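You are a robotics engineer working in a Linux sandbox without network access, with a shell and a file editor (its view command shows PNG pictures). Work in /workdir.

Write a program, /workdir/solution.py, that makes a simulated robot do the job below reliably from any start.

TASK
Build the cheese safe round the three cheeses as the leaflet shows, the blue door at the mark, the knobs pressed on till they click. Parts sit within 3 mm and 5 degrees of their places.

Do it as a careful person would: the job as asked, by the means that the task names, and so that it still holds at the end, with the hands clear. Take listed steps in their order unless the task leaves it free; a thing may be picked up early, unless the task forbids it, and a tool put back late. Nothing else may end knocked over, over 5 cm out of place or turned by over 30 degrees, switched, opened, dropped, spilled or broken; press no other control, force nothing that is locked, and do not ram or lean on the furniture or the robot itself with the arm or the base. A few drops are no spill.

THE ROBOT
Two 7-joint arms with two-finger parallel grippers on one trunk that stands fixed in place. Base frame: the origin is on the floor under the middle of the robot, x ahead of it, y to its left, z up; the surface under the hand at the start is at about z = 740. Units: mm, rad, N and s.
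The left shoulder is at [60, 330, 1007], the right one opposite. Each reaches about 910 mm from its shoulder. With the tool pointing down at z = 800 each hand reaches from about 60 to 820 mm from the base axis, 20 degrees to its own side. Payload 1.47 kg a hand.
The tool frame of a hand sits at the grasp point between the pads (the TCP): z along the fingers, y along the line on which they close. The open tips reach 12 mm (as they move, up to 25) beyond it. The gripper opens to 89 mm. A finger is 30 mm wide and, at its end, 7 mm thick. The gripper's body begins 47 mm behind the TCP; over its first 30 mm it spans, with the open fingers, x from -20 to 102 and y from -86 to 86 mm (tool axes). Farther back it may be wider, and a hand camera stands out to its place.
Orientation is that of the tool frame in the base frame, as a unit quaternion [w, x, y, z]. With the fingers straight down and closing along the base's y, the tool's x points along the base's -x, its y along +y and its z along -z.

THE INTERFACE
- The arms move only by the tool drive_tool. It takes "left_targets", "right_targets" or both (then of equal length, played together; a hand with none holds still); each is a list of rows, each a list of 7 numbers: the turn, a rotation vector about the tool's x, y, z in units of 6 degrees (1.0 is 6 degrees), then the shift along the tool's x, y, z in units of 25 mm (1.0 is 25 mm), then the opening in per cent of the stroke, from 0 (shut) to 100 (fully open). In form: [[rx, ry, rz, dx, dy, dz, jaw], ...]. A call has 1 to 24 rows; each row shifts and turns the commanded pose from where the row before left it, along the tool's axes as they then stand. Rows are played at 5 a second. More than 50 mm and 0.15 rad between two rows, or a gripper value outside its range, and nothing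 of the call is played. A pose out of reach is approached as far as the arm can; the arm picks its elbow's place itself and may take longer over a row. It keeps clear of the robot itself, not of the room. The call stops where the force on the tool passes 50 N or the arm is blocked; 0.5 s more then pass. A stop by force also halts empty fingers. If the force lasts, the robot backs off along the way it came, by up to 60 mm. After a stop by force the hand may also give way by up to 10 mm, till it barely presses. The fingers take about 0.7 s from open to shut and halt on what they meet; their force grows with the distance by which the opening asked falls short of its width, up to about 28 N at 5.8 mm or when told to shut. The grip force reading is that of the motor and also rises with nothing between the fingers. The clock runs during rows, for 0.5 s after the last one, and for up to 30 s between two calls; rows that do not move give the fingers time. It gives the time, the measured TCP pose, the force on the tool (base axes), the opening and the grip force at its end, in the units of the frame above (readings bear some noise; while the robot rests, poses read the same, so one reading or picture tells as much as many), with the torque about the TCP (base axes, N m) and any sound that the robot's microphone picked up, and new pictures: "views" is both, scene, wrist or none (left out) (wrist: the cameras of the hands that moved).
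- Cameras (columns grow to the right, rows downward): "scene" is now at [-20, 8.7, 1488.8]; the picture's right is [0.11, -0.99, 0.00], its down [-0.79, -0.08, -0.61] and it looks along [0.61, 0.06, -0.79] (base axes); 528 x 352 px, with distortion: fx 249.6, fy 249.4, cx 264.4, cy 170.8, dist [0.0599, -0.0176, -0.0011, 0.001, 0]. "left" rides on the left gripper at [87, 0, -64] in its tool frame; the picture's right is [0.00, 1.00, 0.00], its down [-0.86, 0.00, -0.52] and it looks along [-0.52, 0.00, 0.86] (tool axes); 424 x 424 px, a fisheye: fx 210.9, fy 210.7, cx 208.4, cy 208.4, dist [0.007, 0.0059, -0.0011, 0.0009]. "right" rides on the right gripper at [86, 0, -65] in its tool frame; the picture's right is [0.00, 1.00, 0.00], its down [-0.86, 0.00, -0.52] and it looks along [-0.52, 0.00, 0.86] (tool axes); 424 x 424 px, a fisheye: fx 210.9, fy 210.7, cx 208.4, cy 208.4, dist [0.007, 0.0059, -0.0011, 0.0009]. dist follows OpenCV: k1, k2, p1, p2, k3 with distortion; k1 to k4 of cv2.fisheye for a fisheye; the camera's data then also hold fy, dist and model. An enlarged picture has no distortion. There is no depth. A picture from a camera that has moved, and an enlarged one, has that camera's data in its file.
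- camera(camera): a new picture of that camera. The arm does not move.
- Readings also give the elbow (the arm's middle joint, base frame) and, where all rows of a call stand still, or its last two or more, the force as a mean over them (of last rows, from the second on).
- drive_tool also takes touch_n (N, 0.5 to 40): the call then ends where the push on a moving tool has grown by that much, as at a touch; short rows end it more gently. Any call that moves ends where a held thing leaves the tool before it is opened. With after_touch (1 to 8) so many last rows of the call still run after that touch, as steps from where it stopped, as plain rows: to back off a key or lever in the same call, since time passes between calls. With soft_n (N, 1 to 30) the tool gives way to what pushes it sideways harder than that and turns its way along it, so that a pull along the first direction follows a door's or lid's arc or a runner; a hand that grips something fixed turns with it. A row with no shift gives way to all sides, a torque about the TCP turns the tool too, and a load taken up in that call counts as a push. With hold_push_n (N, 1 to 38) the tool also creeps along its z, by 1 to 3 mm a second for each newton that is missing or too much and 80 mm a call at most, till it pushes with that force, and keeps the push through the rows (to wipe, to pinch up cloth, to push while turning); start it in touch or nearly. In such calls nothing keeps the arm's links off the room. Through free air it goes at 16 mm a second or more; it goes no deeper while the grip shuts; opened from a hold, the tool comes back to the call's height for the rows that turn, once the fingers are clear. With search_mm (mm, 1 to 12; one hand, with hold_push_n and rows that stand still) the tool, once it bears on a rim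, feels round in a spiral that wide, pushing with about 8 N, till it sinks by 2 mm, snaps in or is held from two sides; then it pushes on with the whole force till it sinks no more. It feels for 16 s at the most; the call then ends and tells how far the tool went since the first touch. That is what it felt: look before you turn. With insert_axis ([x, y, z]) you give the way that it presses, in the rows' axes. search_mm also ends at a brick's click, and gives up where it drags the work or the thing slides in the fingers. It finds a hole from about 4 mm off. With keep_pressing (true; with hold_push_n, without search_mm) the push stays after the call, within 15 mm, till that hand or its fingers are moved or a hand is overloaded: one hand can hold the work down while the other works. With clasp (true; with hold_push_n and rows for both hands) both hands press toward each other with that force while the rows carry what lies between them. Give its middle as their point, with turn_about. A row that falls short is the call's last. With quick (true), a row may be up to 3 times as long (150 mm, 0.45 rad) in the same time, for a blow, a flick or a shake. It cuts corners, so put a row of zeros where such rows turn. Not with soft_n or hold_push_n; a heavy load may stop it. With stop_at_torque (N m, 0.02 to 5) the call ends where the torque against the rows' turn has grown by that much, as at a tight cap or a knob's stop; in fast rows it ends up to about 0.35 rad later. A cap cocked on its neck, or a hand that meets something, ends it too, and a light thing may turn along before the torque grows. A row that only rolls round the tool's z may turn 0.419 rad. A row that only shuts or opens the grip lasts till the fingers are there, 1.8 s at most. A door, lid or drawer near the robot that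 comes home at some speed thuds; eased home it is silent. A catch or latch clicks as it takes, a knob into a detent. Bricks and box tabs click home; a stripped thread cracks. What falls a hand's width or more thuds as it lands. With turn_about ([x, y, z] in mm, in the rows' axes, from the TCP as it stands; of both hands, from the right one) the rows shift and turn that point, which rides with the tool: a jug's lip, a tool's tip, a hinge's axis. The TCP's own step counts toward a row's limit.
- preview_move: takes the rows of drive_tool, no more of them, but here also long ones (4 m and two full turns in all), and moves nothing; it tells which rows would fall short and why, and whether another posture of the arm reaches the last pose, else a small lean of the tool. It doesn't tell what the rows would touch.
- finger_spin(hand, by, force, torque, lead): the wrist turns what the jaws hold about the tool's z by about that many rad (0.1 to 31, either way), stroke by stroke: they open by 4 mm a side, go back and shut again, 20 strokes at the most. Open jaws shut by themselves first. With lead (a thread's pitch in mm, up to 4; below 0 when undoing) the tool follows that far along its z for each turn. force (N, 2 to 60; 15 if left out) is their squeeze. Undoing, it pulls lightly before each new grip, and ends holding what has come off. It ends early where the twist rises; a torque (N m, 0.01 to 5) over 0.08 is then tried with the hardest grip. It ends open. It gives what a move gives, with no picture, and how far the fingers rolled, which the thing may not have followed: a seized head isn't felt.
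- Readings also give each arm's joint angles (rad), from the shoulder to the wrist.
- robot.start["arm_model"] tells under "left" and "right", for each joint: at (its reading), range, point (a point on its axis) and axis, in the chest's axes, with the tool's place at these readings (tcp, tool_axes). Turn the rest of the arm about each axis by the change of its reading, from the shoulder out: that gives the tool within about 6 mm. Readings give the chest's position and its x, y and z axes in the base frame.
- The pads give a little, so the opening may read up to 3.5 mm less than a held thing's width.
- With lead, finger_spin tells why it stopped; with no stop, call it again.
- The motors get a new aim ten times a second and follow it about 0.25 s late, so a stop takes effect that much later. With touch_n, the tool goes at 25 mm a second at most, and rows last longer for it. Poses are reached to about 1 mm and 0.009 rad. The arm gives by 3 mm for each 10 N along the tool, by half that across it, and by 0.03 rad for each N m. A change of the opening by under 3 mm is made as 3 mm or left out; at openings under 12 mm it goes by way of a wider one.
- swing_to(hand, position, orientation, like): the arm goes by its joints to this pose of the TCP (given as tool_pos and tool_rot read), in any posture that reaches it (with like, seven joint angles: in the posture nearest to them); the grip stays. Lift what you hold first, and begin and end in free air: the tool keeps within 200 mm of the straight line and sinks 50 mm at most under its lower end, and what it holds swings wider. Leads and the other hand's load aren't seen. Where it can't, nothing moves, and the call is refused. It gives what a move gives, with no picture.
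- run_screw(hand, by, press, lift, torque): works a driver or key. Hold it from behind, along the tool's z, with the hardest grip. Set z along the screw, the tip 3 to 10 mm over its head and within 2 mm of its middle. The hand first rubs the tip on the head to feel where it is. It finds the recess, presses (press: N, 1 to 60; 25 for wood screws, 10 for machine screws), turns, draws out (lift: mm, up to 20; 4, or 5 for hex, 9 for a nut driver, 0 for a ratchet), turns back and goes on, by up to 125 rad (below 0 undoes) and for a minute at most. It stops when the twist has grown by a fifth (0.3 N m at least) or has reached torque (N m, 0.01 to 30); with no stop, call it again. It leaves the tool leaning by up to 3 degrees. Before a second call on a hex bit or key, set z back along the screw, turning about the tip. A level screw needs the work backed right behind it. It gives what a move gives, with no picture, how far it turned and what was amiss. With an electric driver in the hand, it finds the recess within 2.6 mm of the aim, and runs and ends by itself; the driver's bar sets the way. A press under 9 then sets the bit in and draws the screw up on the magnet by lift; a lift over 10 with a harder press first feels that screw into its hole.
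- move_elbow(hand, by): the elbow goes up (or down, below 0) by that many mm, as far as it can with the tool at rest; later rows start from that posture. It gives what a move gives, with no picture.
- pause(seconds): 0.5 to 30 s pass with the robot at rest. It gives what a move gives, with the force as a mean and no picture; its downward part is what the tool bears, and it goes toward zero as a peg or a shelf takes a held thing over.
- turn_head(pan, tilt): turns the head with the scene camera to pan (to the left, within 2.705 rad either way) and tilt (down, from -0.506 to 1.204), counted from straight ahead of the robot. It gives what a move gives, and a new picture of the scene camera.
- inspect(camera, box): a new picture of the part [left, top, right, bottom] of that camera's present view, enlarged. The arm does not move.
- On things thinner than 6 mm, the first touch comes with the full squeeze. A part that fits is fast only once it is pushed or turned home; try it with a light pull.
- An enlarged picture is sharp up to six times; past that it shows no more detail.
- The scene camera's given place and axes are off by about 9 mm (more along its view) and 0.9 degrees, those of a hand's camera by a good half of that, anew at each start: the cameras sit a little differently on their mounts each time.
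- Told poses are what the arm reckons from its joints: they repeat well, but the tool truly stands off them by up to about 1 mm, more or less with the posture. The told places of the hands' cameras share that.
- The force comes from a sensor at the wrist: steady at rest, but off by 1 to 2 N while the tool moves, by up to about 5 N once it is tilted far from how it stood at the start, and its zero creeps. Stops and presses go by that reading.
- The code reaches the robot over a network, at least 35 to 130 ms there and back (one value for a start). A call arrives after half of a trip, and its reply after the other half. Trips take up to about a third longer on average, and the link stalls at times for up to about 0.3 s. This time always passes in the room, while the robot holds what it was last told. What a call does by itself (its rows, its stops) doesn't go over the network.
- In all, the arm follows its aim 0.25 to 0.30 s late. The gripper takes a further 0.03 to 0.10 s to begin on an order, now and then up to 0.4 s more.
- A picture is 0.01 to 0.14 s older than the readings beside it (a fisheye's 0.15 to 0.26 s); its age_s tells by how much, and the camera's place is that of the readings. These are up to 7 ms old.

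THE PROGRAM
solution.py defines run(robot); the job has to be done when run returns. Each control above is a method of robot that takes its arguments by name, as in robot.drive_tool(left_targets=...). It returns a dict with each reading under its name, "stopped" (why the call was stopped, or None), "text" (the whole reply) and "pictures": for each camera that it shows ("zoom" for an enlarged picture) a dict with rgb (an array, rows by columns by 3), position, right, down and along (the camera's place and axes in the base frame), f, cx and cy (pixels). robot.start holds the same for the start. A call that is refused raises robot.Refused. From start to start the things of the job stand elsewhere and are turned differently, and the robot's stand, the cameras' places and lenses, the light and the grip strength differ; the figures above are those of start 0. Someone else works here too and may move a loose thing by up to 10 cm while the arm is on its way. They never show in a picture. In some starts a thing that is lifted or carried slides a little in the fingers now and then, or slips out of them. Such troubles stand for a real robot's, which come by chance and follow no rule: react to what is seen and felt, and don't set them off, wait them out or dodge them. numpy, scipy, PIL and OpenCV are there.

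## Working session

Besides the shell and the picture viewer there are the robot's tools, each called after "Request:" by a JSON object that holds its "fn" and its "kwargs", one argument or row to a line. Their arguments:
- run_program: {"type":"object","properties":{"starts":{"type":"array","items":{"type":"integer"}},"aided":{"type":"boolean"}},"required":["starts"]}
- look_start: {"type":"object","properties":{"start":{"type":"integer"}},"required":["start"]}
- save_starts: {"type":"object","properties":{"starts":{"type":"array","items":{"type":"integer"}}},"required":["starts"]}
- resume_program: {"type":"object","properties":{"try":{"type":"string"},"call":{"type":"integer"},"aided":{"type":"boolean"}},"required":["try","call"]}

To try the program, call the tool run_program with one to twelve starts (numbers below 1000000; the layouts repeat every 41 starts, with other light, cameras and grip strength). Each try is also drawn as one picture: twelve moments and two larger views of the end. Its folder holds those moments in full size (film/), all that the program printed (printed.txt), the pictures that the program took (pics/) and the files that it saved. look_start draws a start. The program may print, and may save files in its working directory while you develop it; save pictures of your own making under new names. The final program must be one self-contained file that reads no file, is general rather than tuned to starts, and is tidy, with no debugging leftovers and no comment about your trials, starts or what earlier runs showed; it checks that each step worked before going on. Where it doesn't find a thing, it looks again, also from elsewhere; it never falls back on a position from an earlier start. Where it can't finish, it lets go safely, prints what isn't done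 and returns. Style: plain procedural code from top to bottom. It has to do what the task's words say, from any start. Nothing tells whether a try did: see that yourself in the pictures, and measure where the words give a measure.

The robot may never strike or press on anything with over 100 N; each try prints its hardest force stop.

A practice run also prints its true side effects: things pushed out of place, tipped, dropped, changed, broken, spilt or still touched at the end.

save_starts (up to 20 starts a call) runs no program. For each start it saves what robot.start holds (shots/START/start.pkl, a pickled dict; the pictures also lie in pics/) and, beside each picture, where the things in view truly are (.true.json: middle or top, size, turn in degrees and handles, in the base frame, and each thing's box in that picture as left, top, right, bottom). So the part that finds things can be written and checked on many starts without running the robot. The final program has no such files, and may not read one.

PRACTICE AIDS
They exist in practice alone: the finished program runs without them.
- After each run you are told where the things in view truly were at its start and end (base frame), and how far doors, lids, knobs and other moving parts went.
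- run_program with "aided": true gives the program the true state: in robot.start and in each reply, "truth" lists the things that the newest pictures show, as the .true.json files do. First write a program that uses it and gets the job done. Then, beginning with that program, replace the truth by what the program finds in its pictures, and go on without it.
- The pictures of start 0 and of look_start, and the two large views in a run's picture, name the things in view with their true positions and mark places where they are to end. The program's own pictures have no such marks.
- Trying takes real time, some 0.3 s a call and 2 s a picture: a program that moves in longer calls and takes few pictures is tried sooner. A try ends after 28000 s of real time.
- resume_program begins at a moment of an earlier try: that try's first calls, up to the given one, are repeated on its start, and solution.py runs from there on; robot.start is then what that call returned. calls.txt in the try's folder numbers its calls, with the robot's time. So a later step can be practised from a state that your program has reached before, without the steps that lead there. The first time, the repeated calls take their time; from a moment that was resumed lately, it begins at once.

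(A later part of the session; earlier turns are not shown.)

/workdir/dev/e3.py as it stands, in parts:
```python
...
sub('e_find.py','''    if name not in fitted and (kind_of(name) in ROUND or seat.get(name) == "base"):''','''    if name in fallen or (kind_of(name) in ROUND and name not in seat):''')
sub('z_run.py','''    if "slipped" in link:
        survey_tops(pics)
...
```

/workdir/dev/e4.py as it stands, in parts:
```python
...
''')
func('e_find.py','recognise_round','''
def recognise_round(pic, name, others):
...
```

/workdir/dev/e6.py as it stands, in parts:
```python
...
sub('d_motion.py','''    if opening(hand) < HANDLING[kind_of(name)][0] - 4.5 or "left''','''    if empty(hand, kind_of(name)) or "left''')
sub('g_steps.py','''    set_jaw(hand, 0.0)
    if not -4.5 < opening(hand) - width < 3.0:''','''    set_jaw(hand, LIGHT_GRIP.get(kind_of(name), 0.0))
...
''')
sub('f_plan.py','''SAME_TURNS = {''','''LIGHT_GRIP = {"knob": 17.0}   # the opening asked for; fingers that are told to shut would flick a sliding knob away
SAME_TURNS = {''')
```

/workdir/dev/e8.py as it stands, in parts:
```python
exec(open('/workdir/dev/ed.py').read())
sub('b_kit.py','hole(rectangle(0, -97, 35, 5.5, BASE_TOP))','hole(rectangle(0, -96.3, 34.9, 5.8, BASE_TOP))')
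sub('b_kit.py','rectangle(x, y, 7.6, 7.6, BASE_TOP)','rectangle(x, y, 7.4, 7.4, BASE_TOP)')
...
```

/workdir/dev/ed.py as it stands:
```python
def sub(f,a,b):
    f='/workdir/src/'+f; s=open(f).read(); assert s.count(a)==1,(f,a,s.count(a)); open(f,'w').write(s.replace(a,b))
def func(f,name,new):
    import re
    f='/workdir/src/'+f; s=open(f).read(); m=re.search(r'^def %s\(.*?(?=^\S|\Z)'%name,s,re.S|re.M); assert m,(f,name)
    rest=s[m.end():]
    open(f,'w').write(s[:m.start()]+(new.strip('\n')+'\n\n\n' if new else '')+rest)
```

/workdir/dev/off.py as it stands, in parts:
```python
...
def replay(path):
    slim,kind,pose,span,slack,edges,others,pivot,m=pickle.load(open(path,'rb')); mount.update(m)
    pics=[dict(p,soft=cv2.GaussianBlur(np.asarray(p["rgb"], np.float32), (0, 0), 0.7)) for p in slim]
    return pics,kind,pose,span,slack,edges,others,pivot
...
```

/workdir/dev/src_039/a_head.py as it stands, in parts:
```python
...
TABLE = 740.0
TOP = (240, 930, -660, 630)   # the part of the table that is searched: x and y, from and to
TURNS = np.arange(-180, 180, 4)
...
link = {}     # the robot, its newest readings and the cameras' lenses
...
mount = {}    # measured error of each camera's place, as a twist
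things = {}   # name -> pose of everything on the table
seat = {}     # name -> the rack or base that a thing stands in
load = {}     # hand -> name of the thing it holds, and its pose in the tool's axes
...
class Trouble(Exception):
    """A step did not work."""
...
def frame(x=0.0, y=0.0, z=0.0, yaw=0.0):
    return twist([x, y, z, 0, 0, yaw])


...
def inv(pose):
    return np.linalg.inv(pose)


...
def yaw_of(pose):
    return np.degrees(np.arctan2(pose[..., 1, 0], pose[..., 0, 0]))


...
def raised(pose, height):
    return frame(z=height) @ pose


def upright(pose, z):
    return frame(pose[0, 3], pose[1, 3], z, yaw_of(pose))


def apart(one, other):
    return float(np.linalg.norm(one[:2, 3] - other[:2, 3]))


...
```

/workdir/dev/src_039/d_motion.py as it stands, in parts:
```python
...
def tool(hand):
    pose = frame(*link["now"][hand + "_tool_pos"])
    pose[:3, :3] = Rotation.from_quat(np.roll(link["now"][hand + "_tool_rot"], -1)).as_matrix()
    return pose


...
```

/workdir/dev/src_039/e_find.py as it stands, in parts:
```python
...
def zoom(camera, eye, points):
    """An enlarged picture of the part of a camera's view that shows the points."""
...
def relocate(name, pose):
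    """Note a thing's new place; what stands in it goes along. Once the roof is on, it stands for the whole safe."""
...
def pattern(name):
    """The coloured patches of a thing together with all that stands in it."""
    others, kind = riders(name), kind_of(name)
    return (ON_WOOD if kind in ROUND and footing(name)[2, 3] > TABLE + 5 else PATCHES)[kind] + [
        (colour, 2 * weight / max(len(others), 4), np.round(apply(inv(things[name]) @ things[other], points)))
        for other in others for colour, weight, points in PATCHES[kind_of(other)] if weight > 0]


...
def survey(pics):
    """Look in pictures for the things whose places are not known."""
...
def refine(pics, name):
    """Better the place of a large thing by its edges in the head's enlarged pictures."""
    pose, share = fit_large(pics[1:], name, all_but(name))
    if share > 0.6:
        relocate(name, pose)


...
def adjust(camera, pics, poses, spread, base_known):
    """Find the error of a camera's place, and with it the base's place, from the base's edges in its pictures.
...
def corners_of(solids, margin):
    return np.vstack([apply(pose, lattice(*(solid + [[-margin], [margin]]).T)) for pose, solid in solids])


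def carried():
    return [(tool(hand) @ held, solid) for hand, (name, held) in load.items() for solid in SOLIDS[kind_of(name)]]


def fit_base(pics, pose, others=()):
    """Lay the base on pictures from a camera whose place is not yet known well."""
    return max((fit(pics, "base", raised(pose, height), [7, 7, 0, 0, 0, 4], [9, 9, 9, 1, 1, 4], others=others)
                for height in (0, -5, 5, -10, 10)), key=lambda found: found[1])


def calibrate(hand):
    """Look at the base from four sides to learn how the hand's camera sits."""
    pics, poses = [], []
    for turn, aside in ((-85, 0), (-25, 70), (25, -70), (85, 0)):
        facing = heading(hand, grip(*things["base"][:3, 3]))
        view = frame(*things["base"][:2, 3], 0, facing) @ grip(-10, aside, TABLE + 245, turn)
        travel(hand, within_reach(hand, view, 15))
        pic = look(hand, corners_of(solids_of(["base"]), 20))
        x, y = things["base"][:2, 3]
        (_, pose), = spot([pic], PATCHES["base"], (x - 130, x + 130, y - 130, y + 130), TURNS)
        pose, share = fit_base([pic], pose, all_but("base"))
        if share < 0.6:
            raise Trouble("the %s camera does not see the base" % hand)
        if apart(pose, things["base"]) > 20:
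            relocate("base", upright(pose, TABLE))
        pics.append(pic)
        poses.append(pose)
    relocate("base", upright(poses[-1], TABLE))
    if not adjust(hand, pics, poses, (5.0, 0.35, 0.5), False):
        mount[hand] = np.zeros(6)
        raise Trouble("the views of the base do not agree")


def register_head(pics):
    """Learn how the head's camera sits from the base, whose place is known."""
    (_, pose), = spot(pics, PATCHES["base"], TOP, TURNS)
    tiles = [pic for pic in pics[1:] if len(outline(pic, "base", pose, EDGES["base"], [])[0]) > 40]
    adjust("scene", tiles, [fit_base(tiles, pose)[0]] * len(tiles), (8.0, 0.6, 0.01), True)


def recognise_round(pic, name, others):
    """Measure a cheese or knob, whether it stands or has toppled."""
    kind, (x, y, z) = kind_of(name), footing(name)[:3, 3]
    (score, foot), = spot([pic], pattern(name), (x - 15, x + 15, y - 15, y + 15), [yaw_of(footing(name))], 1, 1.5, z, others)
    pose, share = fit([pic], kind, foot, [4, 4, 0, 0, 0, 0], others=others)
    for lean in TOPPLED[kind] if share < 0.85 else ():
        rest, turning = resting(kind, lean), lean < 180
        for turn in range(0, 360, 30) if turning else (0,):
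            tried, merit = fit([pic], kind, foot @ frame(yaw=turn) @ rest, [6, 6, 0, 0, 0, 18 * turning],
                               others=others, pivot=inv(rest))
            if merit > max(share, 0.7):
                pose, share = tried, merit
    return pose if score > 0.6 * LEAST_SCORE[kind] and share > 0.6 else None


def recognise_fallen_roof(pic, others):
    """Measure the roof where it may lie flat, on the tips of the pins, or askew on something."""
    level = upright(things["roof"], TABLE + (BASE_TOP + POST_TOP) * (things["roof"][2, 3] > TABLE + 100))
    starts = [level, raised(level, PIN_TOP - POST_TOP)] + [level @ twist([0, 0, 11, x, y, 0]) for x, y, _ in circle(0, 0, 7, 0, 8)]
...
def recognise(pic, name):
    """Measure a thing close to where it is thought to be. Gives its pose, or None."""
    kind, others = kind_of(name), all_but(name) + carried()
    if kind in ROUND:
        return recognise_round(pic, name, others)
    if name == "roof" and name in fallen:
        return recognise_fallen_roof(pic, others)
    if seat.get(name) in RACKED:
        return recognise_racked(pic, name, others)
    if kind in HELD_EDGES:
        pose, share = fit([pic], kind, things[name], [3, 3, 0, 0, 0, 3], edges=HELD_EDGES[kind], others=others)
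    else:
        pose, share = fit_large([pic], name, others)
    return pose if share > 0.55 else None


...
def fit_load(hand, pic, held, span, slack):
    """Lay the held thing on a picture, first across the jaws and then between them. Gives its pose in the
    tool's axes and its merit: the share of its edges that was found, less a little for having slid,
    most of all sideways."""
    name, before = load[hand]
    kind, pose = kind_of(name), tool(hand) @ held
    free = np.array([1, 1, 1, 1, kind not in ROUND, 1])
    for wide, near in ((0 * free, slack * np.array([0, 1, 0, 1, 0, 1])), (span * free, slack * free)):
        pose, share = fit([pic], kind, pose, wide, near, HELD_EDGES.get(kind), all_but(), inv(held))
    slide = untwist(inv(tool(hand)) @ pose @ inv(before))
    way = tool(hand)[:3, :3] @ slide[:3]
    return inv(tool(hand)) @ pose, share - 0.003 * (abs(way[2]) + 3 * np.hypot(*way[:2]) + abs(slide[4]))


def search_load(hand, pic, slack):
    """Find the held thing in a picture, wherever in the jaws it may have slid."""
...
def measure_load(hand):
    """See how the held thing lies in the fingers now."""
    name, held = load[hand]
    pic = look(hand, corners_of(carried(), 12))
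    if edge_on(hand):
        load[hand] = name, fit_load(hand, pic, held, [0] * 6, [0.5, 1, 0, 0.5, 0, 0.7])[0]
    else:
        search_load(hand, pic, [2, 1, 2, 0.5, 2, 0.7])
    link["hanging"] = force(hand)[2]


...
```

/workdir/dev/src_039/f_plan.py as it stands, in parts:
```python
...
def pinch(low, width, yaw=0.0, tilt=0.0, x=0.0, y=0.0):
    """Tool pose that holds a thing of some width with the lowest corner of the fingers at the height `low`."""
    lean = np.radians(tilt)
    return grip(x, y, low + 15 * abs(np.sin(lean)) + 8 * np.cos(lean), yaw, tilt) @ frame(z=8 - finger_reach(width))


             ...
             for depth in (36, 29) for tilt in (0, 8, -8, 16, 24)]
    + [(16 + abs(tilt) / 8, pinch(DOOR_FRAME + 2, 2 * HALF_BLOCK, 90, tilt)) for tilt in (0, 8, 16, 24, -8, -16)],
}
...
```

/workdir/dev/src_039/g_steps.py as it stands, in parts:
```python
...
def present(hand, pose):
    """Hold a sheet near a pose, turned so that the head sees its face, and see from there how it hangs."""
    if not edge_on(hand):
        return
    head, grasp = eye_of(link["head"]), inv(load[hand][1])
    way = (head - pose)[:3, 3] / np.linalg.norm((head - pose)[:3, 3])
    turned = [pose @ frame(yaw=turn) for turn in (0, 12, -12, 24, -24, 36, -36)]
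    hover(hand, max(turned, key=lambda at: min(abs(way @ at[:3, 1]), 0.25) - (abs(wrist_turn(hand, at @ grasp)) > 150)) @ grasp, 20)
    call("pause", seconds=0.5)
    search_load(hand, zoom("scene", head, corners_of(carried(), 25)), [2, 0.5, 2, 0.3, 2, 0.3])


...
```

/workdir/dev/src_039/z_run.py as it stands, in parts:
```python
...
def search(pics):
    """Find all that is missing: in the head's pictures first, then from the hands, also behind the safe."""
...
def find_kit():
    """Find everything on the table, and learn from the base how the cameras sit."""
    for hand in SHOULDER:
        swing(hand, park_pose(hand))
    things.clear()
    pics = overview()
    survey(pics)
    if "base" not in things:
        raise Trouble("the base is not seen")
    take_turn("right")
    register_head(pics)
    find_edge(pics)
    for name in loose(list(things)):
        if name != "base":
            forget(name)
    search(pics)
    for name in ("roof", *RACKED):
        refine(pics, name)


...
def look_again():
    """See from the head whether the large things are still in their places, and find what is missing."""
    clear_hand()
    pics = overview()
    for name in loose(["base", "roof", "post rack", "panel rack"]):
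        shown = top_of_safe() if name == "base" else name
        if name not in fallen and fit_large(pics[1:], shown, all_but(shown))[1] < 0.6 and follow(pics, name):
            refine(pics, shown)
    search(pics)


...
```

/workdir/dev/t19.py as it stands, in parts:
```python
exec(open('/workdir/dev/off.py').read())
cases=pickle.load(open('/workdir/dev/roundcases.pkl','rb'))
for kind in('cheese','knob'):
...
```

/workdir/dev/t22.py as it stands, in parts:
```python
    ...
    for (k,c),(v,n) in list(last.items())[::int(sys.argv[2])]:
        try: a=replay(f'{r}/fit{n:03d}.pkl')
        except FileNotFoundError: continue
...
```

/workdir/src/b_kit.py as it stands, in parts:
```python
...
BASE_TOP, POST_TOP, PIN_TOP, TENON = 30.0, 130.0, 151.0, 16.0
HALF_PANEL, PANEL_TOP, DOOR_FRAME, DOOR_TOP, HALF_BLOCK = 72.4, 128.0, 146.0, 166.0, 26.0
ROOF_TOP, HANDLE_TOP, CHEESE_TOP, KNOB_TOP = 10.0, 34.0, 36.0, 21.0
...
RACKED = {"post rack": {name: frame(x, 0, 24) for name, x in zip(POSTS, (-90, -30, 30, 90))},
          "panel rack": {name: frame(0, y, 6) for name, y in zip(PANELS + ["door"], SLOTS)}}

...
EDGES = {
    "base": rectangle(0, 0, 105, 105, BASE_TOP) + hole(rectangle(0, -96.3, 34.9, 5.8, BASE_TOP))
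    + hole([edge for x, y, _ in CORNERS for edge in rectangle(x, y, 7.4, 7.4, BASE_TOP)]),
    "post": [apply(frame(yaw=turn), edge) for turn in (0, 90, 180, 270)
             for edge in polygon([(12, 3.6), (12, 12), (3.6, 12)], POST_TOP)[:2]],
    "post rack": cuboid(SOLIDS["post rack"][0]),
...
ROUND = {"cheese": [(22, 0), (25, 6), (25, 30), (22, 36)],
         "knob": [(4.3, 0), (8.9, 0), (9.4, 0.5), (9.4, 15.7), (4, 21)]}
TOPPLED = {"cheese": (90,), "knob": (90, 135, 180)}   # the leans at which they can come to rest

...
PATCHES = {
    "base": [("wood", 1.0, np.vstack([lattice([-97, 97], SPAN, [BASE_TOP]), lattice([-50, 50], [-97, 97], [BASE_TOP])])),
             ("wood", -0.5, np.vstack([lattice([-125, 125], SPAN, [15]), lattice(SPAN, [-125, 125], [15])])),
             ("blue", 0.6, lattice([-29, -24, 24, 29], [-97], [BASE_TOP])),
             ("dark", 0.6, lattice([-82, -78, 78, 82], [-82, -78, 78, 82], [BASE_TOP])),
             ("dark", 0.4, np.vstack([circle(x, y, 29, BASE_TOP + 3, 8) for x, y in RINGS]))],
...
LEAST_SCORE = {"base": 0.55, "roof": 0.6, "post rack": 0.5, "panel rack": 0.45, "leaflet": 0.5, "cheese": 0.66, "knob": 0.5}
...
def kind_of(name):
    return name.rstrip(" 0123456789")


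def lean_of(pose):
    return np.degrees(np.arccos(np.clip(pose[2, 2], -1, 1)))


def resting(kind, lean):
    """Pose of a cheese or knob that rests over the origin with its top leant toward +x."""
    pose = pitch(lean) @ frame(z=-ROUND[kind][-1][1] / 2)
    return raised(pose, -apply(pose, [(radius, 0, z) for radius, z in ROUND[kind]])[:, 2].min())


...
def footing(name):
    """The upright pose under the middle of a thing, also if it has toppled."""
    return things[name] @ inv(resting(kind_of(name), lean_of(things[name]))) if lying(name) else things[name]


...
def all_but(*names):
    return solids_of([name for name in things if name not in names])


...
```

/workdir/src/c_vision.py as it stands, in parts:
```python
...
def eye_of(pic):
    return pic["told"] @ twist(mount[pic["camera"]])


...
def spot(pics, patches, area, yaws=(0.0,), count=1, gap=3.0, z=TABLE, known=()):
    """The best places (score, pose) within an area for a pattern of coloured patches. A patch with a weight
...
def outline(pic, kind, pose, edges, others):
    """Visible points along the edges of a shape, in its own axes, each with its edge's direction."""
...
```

View /workdir/dev/m.png

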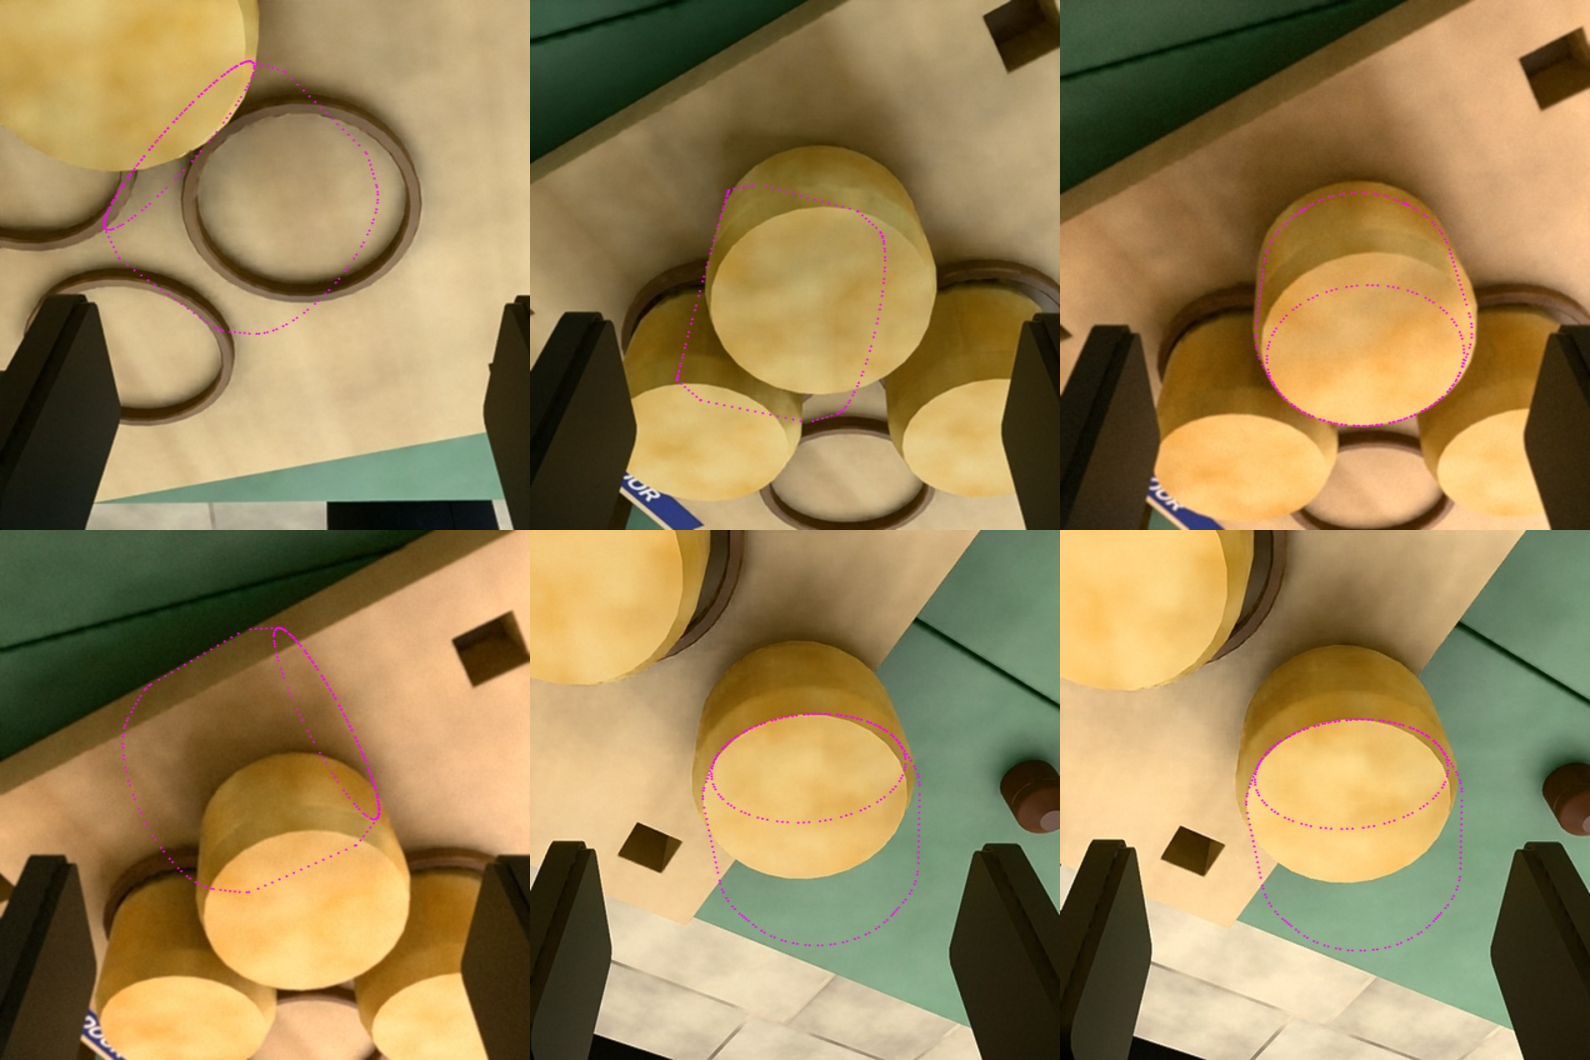

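```bash
cd /workdir && cat > dev/e9.py <<'E'
exec(open('/workdir/dev/ed.py').read())
sub('b_kit.py','72.4, 128.0, 146.0, 166.0, 26.0','72.4, 128.0, 147.0, 166.0, 26.0')
sub('b_kit.py','TOPPLED = {"cheese": (90,), "knob": (90, 135, 180)}   # the leans at which they can come to rest',
 'LEANS = {"cheese": (0, 7, 90), "knob": (0, 90, 135, 180)}   # how they can come to rest; 7 is with one side on a ring')
sub('f_plan.py','pinch(DOOR_FRAME + 2, 2 * HALF_BLOCK','pinch(DOOR_FRAME + 1.5, 2 * HALF_BLOCK')
func('e_find.py','recognise_round','''
def recognise_round(pic, name, others):
    """Measure a cheese or knob, whether it stands or has toppled."""
    kind, (x, y, z) = kind_of(name), footing(name)[:3, 3]
    (score, foot), = spot([pic], pattern(name), (x - 15, x + 15, y - 15, y + 15), [yaw_of(footing(name))], 1, 1.5, z, others)
    span, best, most = 0.65 * ROUND[kind][2][0], None, 0.7
    for lean in LEANS[kind]:
        rest, turning = resting(kind, lean), 0 < lean < 180
        for turn in range(0, 360, 30) if turning else (0,):
            start = foot @ frame(yaw=turn) @ rest
            pose, share = fit([pic], kind, start, [span, span, 0, 0, 0, 18 * turning],
                              [4, 4, 2, turning, turning, 18 * turning], others=others, pivot=inv(rest))
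            if share > most + 0.03 * turning:
                best, most = raised(pose, start[2, 3] - pose[2, 3]), share
        if lean == 0 and most > 0.84:
            break
    return best if score > 0.5 * LEAST_SCORE[kind] else None
''')
func('e_find.py','fit_large','''
def fit_large(pics, name):
    """Fit a large thing close to where it is thought to be, and round about if that suits better."""
    home, best, most = things[name], things[name], 0.0
    for x, y in itertools.product((0, -11, 11), repeat=2):
        pose = frame(x, y) @ home
        for span in (7, 2):
            relocate(name, pose)
            pose, share = fit(pics, name, pose, [span, span, 0, 0, 0, 0.7 * span], [span, span, 0.5, 0.1, 0.1, 2],
                              others=all_but(name) + carried())
            pose = upright(pose, home[2, 3])
        if share > most + 0.03:
            best, most = pose, share
        if most > 0.8:
            break
    relocate(name, home)
    return best, most
''')
sub('e_find.py','fit_large(pics[1:], name, all_but(name))','fit_large(pics[1:], name)')
sub('e_find.py','fit_large([pic], name, others)','fit_large([pic], name)')
sub('z_run.py','fit_large(pics[1:], shown, all_but(shown))','fit_large(pics[1:], shown)')
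func('e_find.py','fit_base','''
def fit_base(pics, pose, depth, others=()):
    """Lay the base on pictures from a camera whose place is not yet known: it may be nearer or farther by `depth`."""
    way = (eye_of(pics[0]) - pose)[:3, 3]
    return max((fit(pics, "base", frame(*way / np.linalg.norm(way) * nearer) @ pose, [9, 9, 0, 0, 0, 4], [9, 9, 9, 1, 1, 4],
                    others=others) for nearer in np.linspace(-depth, depth, 9)), key=lambda found: found[1])
''')
sub('e_find.py','''fit_base([pic], pose, all_but("base"))
        if share < 0.6:''','''fit_base([pic], pose, 22, all_but("base"))
        if share < 0.7:''')
func('e_find.py','register_head','''
def register_head(pics):
    """Learn how the head's camera sits from the base, whose place is known."""
    mount["scene"] = np.zeros(6)
    (_, pose), = spot(pics, PATCHES["base"], TOP, TURNS)
    tiles = [pic for pic in pics[1:] if len(outline(pic, "base", pose, EDGES["base"], [])[0]) > 40]
    pose, _ = fit_base(tiles, pose, 52)
    for _ in range(2):
        adjust("scene", tiles, [pose] * len(tiles), (10.0, 0.7, 0.01), True)
        pose, share = fit(tiles, "base", things["base"], [2, 2, 0, 0, 0, 1], [3, 3, 3, 1, 1, 1])
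    if share < 0.8:
        raise Trouble("the head does not see the base plainly")
''')
sub('e_find.py','''    for wide, near in ((0 * free, slack * np.array([0, 1, 0, 1, 0, 1])), (span * free, slack * free)):''',
'''    across = np.array([0, 1, 0, 1, 0, 1])
    for wide, near in ((span * across, slack * across), (span * free * (1 - across), slack * free)):''')
sub('e_find.py','fit_load(hand, pic, held, [0] * 6, [0.5, 1, 0, 0.5, 0, 0.7])','fit_load(hand, pic, held, [0, 2, 0, 0, 0, 0], [0.5, 1, 0, 0.5, 0, 0.7])')
sub('g_steps.py','''min(abs(way @ at[:3, 1]), 0.25)''','''min(abs(way @ at[:3, 1]), 0.35)''')
sub('g_steps.py','''    search_load(hand, zoom("scene", head, corners_of(carried(), 25)), [2, 0.5, 2, 0.3, 2, 0.3])
''','''    search_load(hand, zoom("scene", head, corners_of(carried(), 25)), [1.5, 1, 1.5, 0.5, 1.5, 0.5])
    name, held = load[hand]
    risen = (tool(hand) @ (held - inv(grasp)))[2, 3]   # nothing slides upward: a small rise is the camera's error
    load[hand] = name, inv(tool(hand)) @ raised(tool(hand) @ held, -np.clip(risen, 0.0, 4.0))
''')
E
python dev/e9.py; cat > dev/t25.py <<'E'
# head registration on all stored surveys
exec(open('/workdir/dev/off.py').read())
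import re
runs=sorted(glob.glob('/workdir/runs/033_*')+glob.glob('/workdir/runs/039_*')+glob.glob('/workdir/runs/038_start[07]'))[int(sys.argv[1])::2]
_f=fit; SH=[]
def fit(*a,**k):
    r=_f(*a,**k); SH.append(round(r[1],2)); return r
for r in runs:
    txt=open(r+'/printed.txt').read(); m=re.search(r"adjust.*\['scene'.*\[([^\]]+)\] \[([^\]]+)\] (\S+)",txt)
    P=pickle.load(open(sorted(glob.glob(r+'/survey*.pkl'))[0],'rb')); pics=[dict(p,soft=cv2.GaussianBlur(np.asarray(p["rgb"], np.float32), (0, 0), 0.7)) for p in P]
    things.clear(); seat.clear(); x,y=map(float,m[2].split()); things['base']=frame(x,y,TABLE,float(m[3])); SH.clear(); t=time.time()
    try: register_head(pics)
    except Trouble as e: print('!!',e)
    sh=list(SH); link['edge']=(0,250); survey(pics); out=[]
    for n in ('roof',*RACKED):
        p,s=fit_large(pics[1:],n); out.append(f"{s:.2f} {p[:2,3].round(1)}")
    print(r[-11:],sh,mount['scene'],'was',np.array(m[1].split(),float),*out,f'{time.time()-t:.0f}s',flush=True)
E
python dev/t25.py 0 > /tmp/a & python dev/t25.py 1 > /tmp/b; wait; sort /tmp/a /tmp/b | sed -E 's/ +/ /g; s/\[ /[/g; s/ \]/]/g; s/np.float64//g'
```

```text
/038_start0 [(0.42), (0.46), (0.52), (0.81), (0.77), (1.0), (1.0), (1.0), (0.55), (1.0), (1.0)] [-10.05 -2.51 2.99 -0.74 -0.77 -0.32] was [-9.59 -1.7 2.86 -0.69 -0.8 -0.32] 1.00 [755.3 -372.1] 0.99 [521.8 185.8] 0.94 [738.7 285.7] 17s
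/038_start7 [(0.6), (0.65), (0.65), (1.0), (1.0), (1.0), (0.86), (0.68), (0.61), (1.0), (1.0)] [-1.53 4.71 -5.3 -0.12 0.77 0.28] was [-1.09 4.4 -5.27 -0.13 0.75 0.27] 1.00 [664.8 -281.5] 0.96 [553.7 413.1] 0.93 [732.2 346.7] 17s
033_start12 [(0.89), (1.0), (1.0), (1.0), (1.0), (1.0), (0.59), (0.54), (0.45), (1.0), (1.0)] [-1.37 -3.39 -15.62 0.55 -0.59 -0.93] was [-1.5 -3.77 -16.16 0.53 -0.58 -0.94] 1.00 [784.9 -215.2] 0.91 [488.6 327.] 0.89 [708.5 365.6] 19s
033_start13 [(0.56), (0.99), (0.98), (0.99), (0.99), (0.99), (0.61), (0.46), (0.43), (0.99), (0.99)] [13.17 1.63 -6.75 0.51 -0.28 -0.39] was [12.87 1.33 -6.89 0.5 -0.27 -0.39] 1.00 [618.4 -339.4] 0.94 [471.5 268.1] 0.90 [665.6 296.8] 14s
033_start14 [(0.5), (0.87), (1.0), (1.0), (1.0), (0.97), (0.55), (0.49), (0.51), (1.0), (1.0)] [-5.01 3.2 -4.44 0.34 -0.48 0.35] was [-5.22 3.27 -4.54 0.34 -0.46 0.34] 0.98 [699.8 -283.4] 0.98 [474.9 250.9] 0.96 [699.6 260.2] 16s
033_start15 [(0.58), (0.98), (0.98), (0.99), (0.99), (0.76), (0.56), (0.37), (0.36), (0.99), (0.99)] [-1.73 4.09 -2.63 0.89 0.85 -0.52] was [-1.49 3.66 -2.68 0.86 0.83 -0.53] 0.99 [589.6 -313.2] 0.94 [455.1 306.4] 0.89 [619.1 294.8] 18s
033_start16 [(0.63), (1.0), (1.0), (1.0), (1.0), (0.67), (0.54), (0.53), (0.42), (1.0), (1.0)] [-6.64 -3.89 -1.04 0.72 -0.27 0.83] was [-6.43 -2.85 -1.15 0.79 -0.28 0.83] 0.94 [532.8 -232.9] 0.95 [349.9 370.] 0.93 [533.6 336.8] 13s
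033_start17 [(0.56), (0.59), (1.0), (1.0), (1.0), (1.0), (0.75), (0.51), (0.47), (1.0), (1.0)] [-3.11 -7.01 1.05 -0. -0.44 -0.16] was [-3.89 -7.42 0.59 -0.03 -0.4 -0.19] 1.00 [663.8 -358.6] 0.98 [430.7 407.1] 0.98 [587.3 263.6] 15s
033_start18 [(0.45), (0.46), (0.79), (1.0), (1.0), (1.0), (0.62), (0.58), (0.53), (1.0), (1.0)] [0.86 0.54 -4.09 0.01 0.43 -0.92] was [1.14 0.77 -4.2 0.02 0.42 -0.91] 0.92 [627.8 -292.5] 0.95 [375.2 360.7] 0.97 [559.6 327.4] 14s
033_start19 [(0.45), (0.89), (0.89), (1.0), (1.0), (1.0), (1.0), (0.57), (0.48), (1.0), (1.0)] [-2.99 -4.36 5.92 -0.08 -0.32 0.22] was [-2.52 -4.76 5.55 -0.1 -0.34 0.23] 0.95 [565.4 -287.1] 0.93 [321.8 404.2] 0.98 [558.1 257.8] 18s
039_start42 [(0.85), (0.88), (0.88), (1.0), (1.0), (1.0), (0.62), (0.55), (0.49), (1.0), (1.0)] [0.24 -0.43 -7.27 0.03 -0.04 0.3] was [-0.15 -1.13 -7.99 -0.01 -0.02 0.28] 1.00 [710.4 -274.3] 0.96 [363.7 290.5] 0.95 [543.2 342.8] 19s
039_start43 [(0.73), (0.72), (1.0), (1.0), (1.0), (1.0), (0.66), (0.57), (0.55), (1.0), (1.0)] [2.76 -2.83 -19.56 -0.61 0.22 -0.06] was [3.08 -3.07 -20.02 -0.62 0.2 -0.07] 0.99 [707.2 -252.2] 0.97 [442.8 380.1] 0.95 [645.4 400.9] 19s
039_start44 [(0.48), (0.52), (0.82), (0.99), (0.99), (0.99), (0.55), (0.47), (0.38), (0.99), (0.99)] [2.72 4.18 -6.7 -0.01 -0.33 -0.] was [2.9 4.3 -6.83 0. -0.34 0.] 1.00 [672.1 -317.6] 0.94 [368.8 390.8] 0.96 [561.5 281.6] 12s
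039_start46 [(0.66), (0.68), (0.99), (1.0), (1.0), (1.0), (0.58), (0.52), (0.49), (1.0), (1.0)] [-3.19 5.6 -17.57 -0.43 -0.2 -0.63] was [-3.23 5.02 -18.23 -0.46 -0.2 -0.63] 1.00 [621.9 -331.5] 0.97 [417.7 236.] 0.94 [575.9 250.1] 14s
039_start51 [(0.44), (0.51), (0.7), (0.9), (0.9), (1.0), (1.0), (1.0), (1.0), (1.0), (1.0)] [-1.84 -2.7 2.18 -1.21 0.09 0.8] was [-2.25 -1.59 2.02 -1.13 0.12 0.8] 0.94 [481.3 -212.7] 0.93 [376.9 395.9] 0.98 [578.9 368.5] 15s
039_start57 [(0.61), (0.64), (1.0), (1.0), (1.0), (0.61), (0.62), (0.56), (0.43), (1.0), (1.0)] [-3.37 -5.69 9.79 0.96 -0.94 0.68] was [-3.92 -4.8 9.38 1.03 -0.9 0.67] 0.94 [534.6 -233.1] 0.97 [348.4 368.9] 0.93 [532.3 336.6] 15s
039_start59 [(0.49), (0.98), (0.98), (0.98), (0.98), (0.57), (0.56), (0.47), (0.34), (0.98), (0.98)] [3.13 -0.02 -8.49 0.41 -0.45 -0.11] was [3.15 0.02 -8.52 0.41 -0.45 -0.11] 0.93 [627.5 -292.8] 0.95 [376.5 360.7] 0.94 [560.8 327.1] 14s
039_start60 [(0.32), (0.41), (0.43), (0.4), (0.43), (0.89), (0.89), (1.0), (1.0), (1.0), (1.0)] [9.31 7.51 17.25 -1.49 -0.18 0.02] was [9.94 -18.87 -3.26 -3.05 -0.31 0.17] 0.96 [565.4 -286.4] 0.93 [319.8 404.6] 0.96 [556.5 258.7] 13s
```

```bash
cd /workdir && cat > dev/t26.py <<'E'
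exec(open('/workdir/dev/off.py').read())
cases=pickle.load(open('/workdir/dev/roundcases.pkl','rb'))
_f=fit; SH=[]
def fit(*a,**k):
    r=_f(*a,**k); SH.append(round(float(r[1]),2)); return r
ims=[]; good=0
for r,n,k,s in cases[int(sys.argv[1])::2]:
    pics,kind,pose,span,slack,edges,others,pivot=replay(f'{r}/fit{n:03d}.pkl'); name=k+' 1'; things.clear(); things[name]=pose; SH.clear(); t=time.time()
    Q=recognise_round(pics[0],name,others)
    if len(SH)==1 and Q is not None and apart(Q,pose)<6: good+=1; continue
    print(r[-11:],n,k,s,'->',SH[0],max(SH),None if Q is None else (Q[:3,3].round(1),round(lean_of(Q))),f'{time.time()-t:.1f}s')
print('plain',good)
E
python dev/t26.py 0 > /tmp/a & python dev/t26.py 1 > /tmp/b; wait; sort /tmp/a /tmp/b | sed -E 's/ +/ /g; s/\[ /[/g; s/ \]/]/g; s/array//g'
```

```text
033_start15 189 knob 0.09 -> 0.32 0.53 None 0.8s
033_start15 196 knob 0.14 -> 0.11 0.32 None 0.8s
033_start15 203 knob 0.0 -> 0.0 0.24 None 0.6s
033_start15 51 knob 0.0 -> 0.0 0.0 None 0.6s
033_start18 166 knob 0.0 -> 0.0 0.11 None 0.6s
033_start18 180 knob 0.15 -> 0.27 0.32 None 0.8s
033_start18 44 cheese 0.07 -> 0.17 0.35 None 1.3s
034_start15 112 knob 0.0 -> 0.0 0.28 None 0.7s
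034_start15 144 knob 0.34 -> 0.47 0.96 (([673.1, -187.8, 749.4]), 90) 0.8s
034_start15 176 knob 0.35 -> 0.55 0.98 (([673.1, -187.7, 749.4]), 89) 0.8s
034_start15 208 knob 0.33 -> 0.48 0.92 (([673.3, -187.8, 749.4]), 90) 0.8s
034_start15 99 knob 0.39 -> 0.54 0.92 (([620.8, -291.6, 749.4]), 90) 0.8s
039_start43 121 cheese 0.39 -> 0.5 0.76 None 1.2s
039_start43 134 cheese 0.13 -> 0.24 0.36 None 1.3s
039_start43 155 cheese 0.4 -> 0.54 0.78 (([581.2, 130. , 772.7]), 7) 1.2s
039_start43 176 cheese 0.38 -> 0.47 0.75 (([581.2, 130. , 772.7]), 7) 1.3s
039_start43 189 cheese 0.22 -> 0.36 0.78 (([581. , 130. , 772.7]), 7) 1.3s
039_start43 210 cheese 0.37 -> 0.51 0.77 None 1.3s
039_start43 223 cheese 0.28 -> 0.44 0.76 (([581.1, 130.2, 772.7]), 7) 1.2s
039_start43 244 cheese 0.36 -> 0.5 0.77 (([581. , 130.3, 772.7]), 7) 1.3s
039_start43 265 cheese 0.39 -> 0.51 0.78 None 1.2s
039_start43 278 cheese 0.31 -> 0.52 0.76 (([581.3, 130. , 772.7]), 7) 1.3s
039_start43 299 cheese 0.41 -> 0.45 0.76 None 1.2s
039_start43 312 cheese 0.3 -> 0.41 0.78 (([583.6, 131.5, 772.7]), 7) 1.3s
039_start43 333 cheese 0.37 -> 0.41 0.76 (([581. , 130.4, 772.7]), 7) 1.2s
039_start43 51 cheese 0.19 -> 0.3 0.48 None 1.2s
039_start43 80 cheese 0.12 -> 0.97 0.97 None 0.2s
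039_start44 44 cheese 0.93 -> 0.97 0.97 (([338.3, -63.3, 740.]), 0) 0.2s
039_start46 103 cheese 0.2 -> 0.99 0.99 (([460.6, -124.7, 770.]), 0) 0.2s
039_start46 124 cheese 0.08 -> 1.0 1.0 (([460.4, -124.9, 770.]), 0) 0.2s
039_start46 145 cheese 0.17 -> 0.98 0.98 (([460.5, -124.7, 770.]), 0) 0.2s
039_start46 166 cheese 0.2 -> 0.99 0.99 (([460.4, -124.8, 770.]), 0) 0.2s
039_start46 187 cheese 0.13 -> 1.0 1.0 (([460.4, -124.6, 770.]), 0) 0.2s
039_start46 208 cheese 0.18 -> 1.0 1.0 (([460.6, -124.8, 770.]), 0) 0.2s
039_start46 229 cheese 0.11 -> 1.0 1.0 (([460.4, -124.6, 770.]), 0) 0.2s
039_start46 61 cheese 0.16 -> 1.0 1.0 (([460.5, -124.7, 770.]), 0) 0.2s
039_start46 82 cheese 0.12 -> 1.0 1.0 (([460.5, -124.6, 770.]), 0) 0.2s
039_start51 59 cheese 0.1 -> 0.22 0.51 None 1.2s
plain 83
plain 85
```

```bash
cd /workdir && cat > dev/t27.py <<'E'
exec(open('/workdir/dev/off.py').read())
st=pickle.load(open('/workdir/runs/039_start60/state_09.pkl','rb'))
for k in('link','jaw','mount','things','seat','load'): globals()[k].update(st[k])
pics,*_=replay('/workdir/runs/039_start60/fit118.pkl')
home=things['panel rack']
for d in ((0,0,0),(0,8,0),(10,-20,2),(-14,0,-3),(0,25,0),(30,0,0),(0,-40,0)):
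    relocate('panel rack',frame(d[0],d[1])@home@frame(yaw=d[2])); t=time.time()
    p,s=fit_large(pics,'panel rack'); print(d,p[:3,3],yaw_of(p).round(1),round(s,2),round(time.time()-t,1))
E
python dev/t27.py
```

```text
(0, 0, 0) [557.99 257.31 740.  ] -93.0 0.93 0.1
(0, 8, 0) [558.   257.31 740.  ] -93.0 0.93 0.2
(10, -20, 2) [558.   257.33 740.  ] -92.9 0.93 0.5
(-14, 0, -3) [553.72 257.67 740.  ] -93.0 0.66 0.7
(0, 25, 0) [560.29 301.9  740.  ] -93.0 0.62 0.8
(30, 0, 0) [573.99 256.52 740.  ] -93.2 0.74 0.8
(0, -40, 0) [556.48 226.69 740.  ] -92.8 0.73 0.7
```

```bash
cd /workdir; wc -l src/*; ls dev
```

```text
  154 src/a_head.py
  139 src/b_kit.py
  236 src/c_vision.py
  204 src/d_motion.py
  365 src/e_find.py
  210 src/f_plan.py
  375 src/g_steps.py
  133 src/z_run.py
 1816 total
a.py
b.py
build.sh
c.py
e1.py
e2.py
e3.py
e4.py
e5.py
e6.py
e7.py
e8.py
e9.py
ed.py
fits.sh
full.py
geo.py
heldcases.pkl
hooks.py
inject.py
kin.py
lay.py
layouts.pkl
lib0.py
log.sh
low.py
m.png
m2.png
mont.py
montage.py
off.py
p.py
r1.py
r2.py
r3.py
r4.py
r5.py
r6.py
roundcases.pkl
slides.py
src_033
src_039
sv.py
t1.py
t10.py
t11.py
t12.py
t13.py
t14.py
t15.py
t16.py
t17.py
t18.py
t19.py
t2.py
t20.py
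t21.py
t22.py
t23.py
t24.py
t25.py
t26.py
t27.py
t3.py
t4.py
t5.py
t6.py
t7.py
t8.py
t9.py
x.py
x_carry.py
x_drop.py
x_inj.py
x_sheet.py
```

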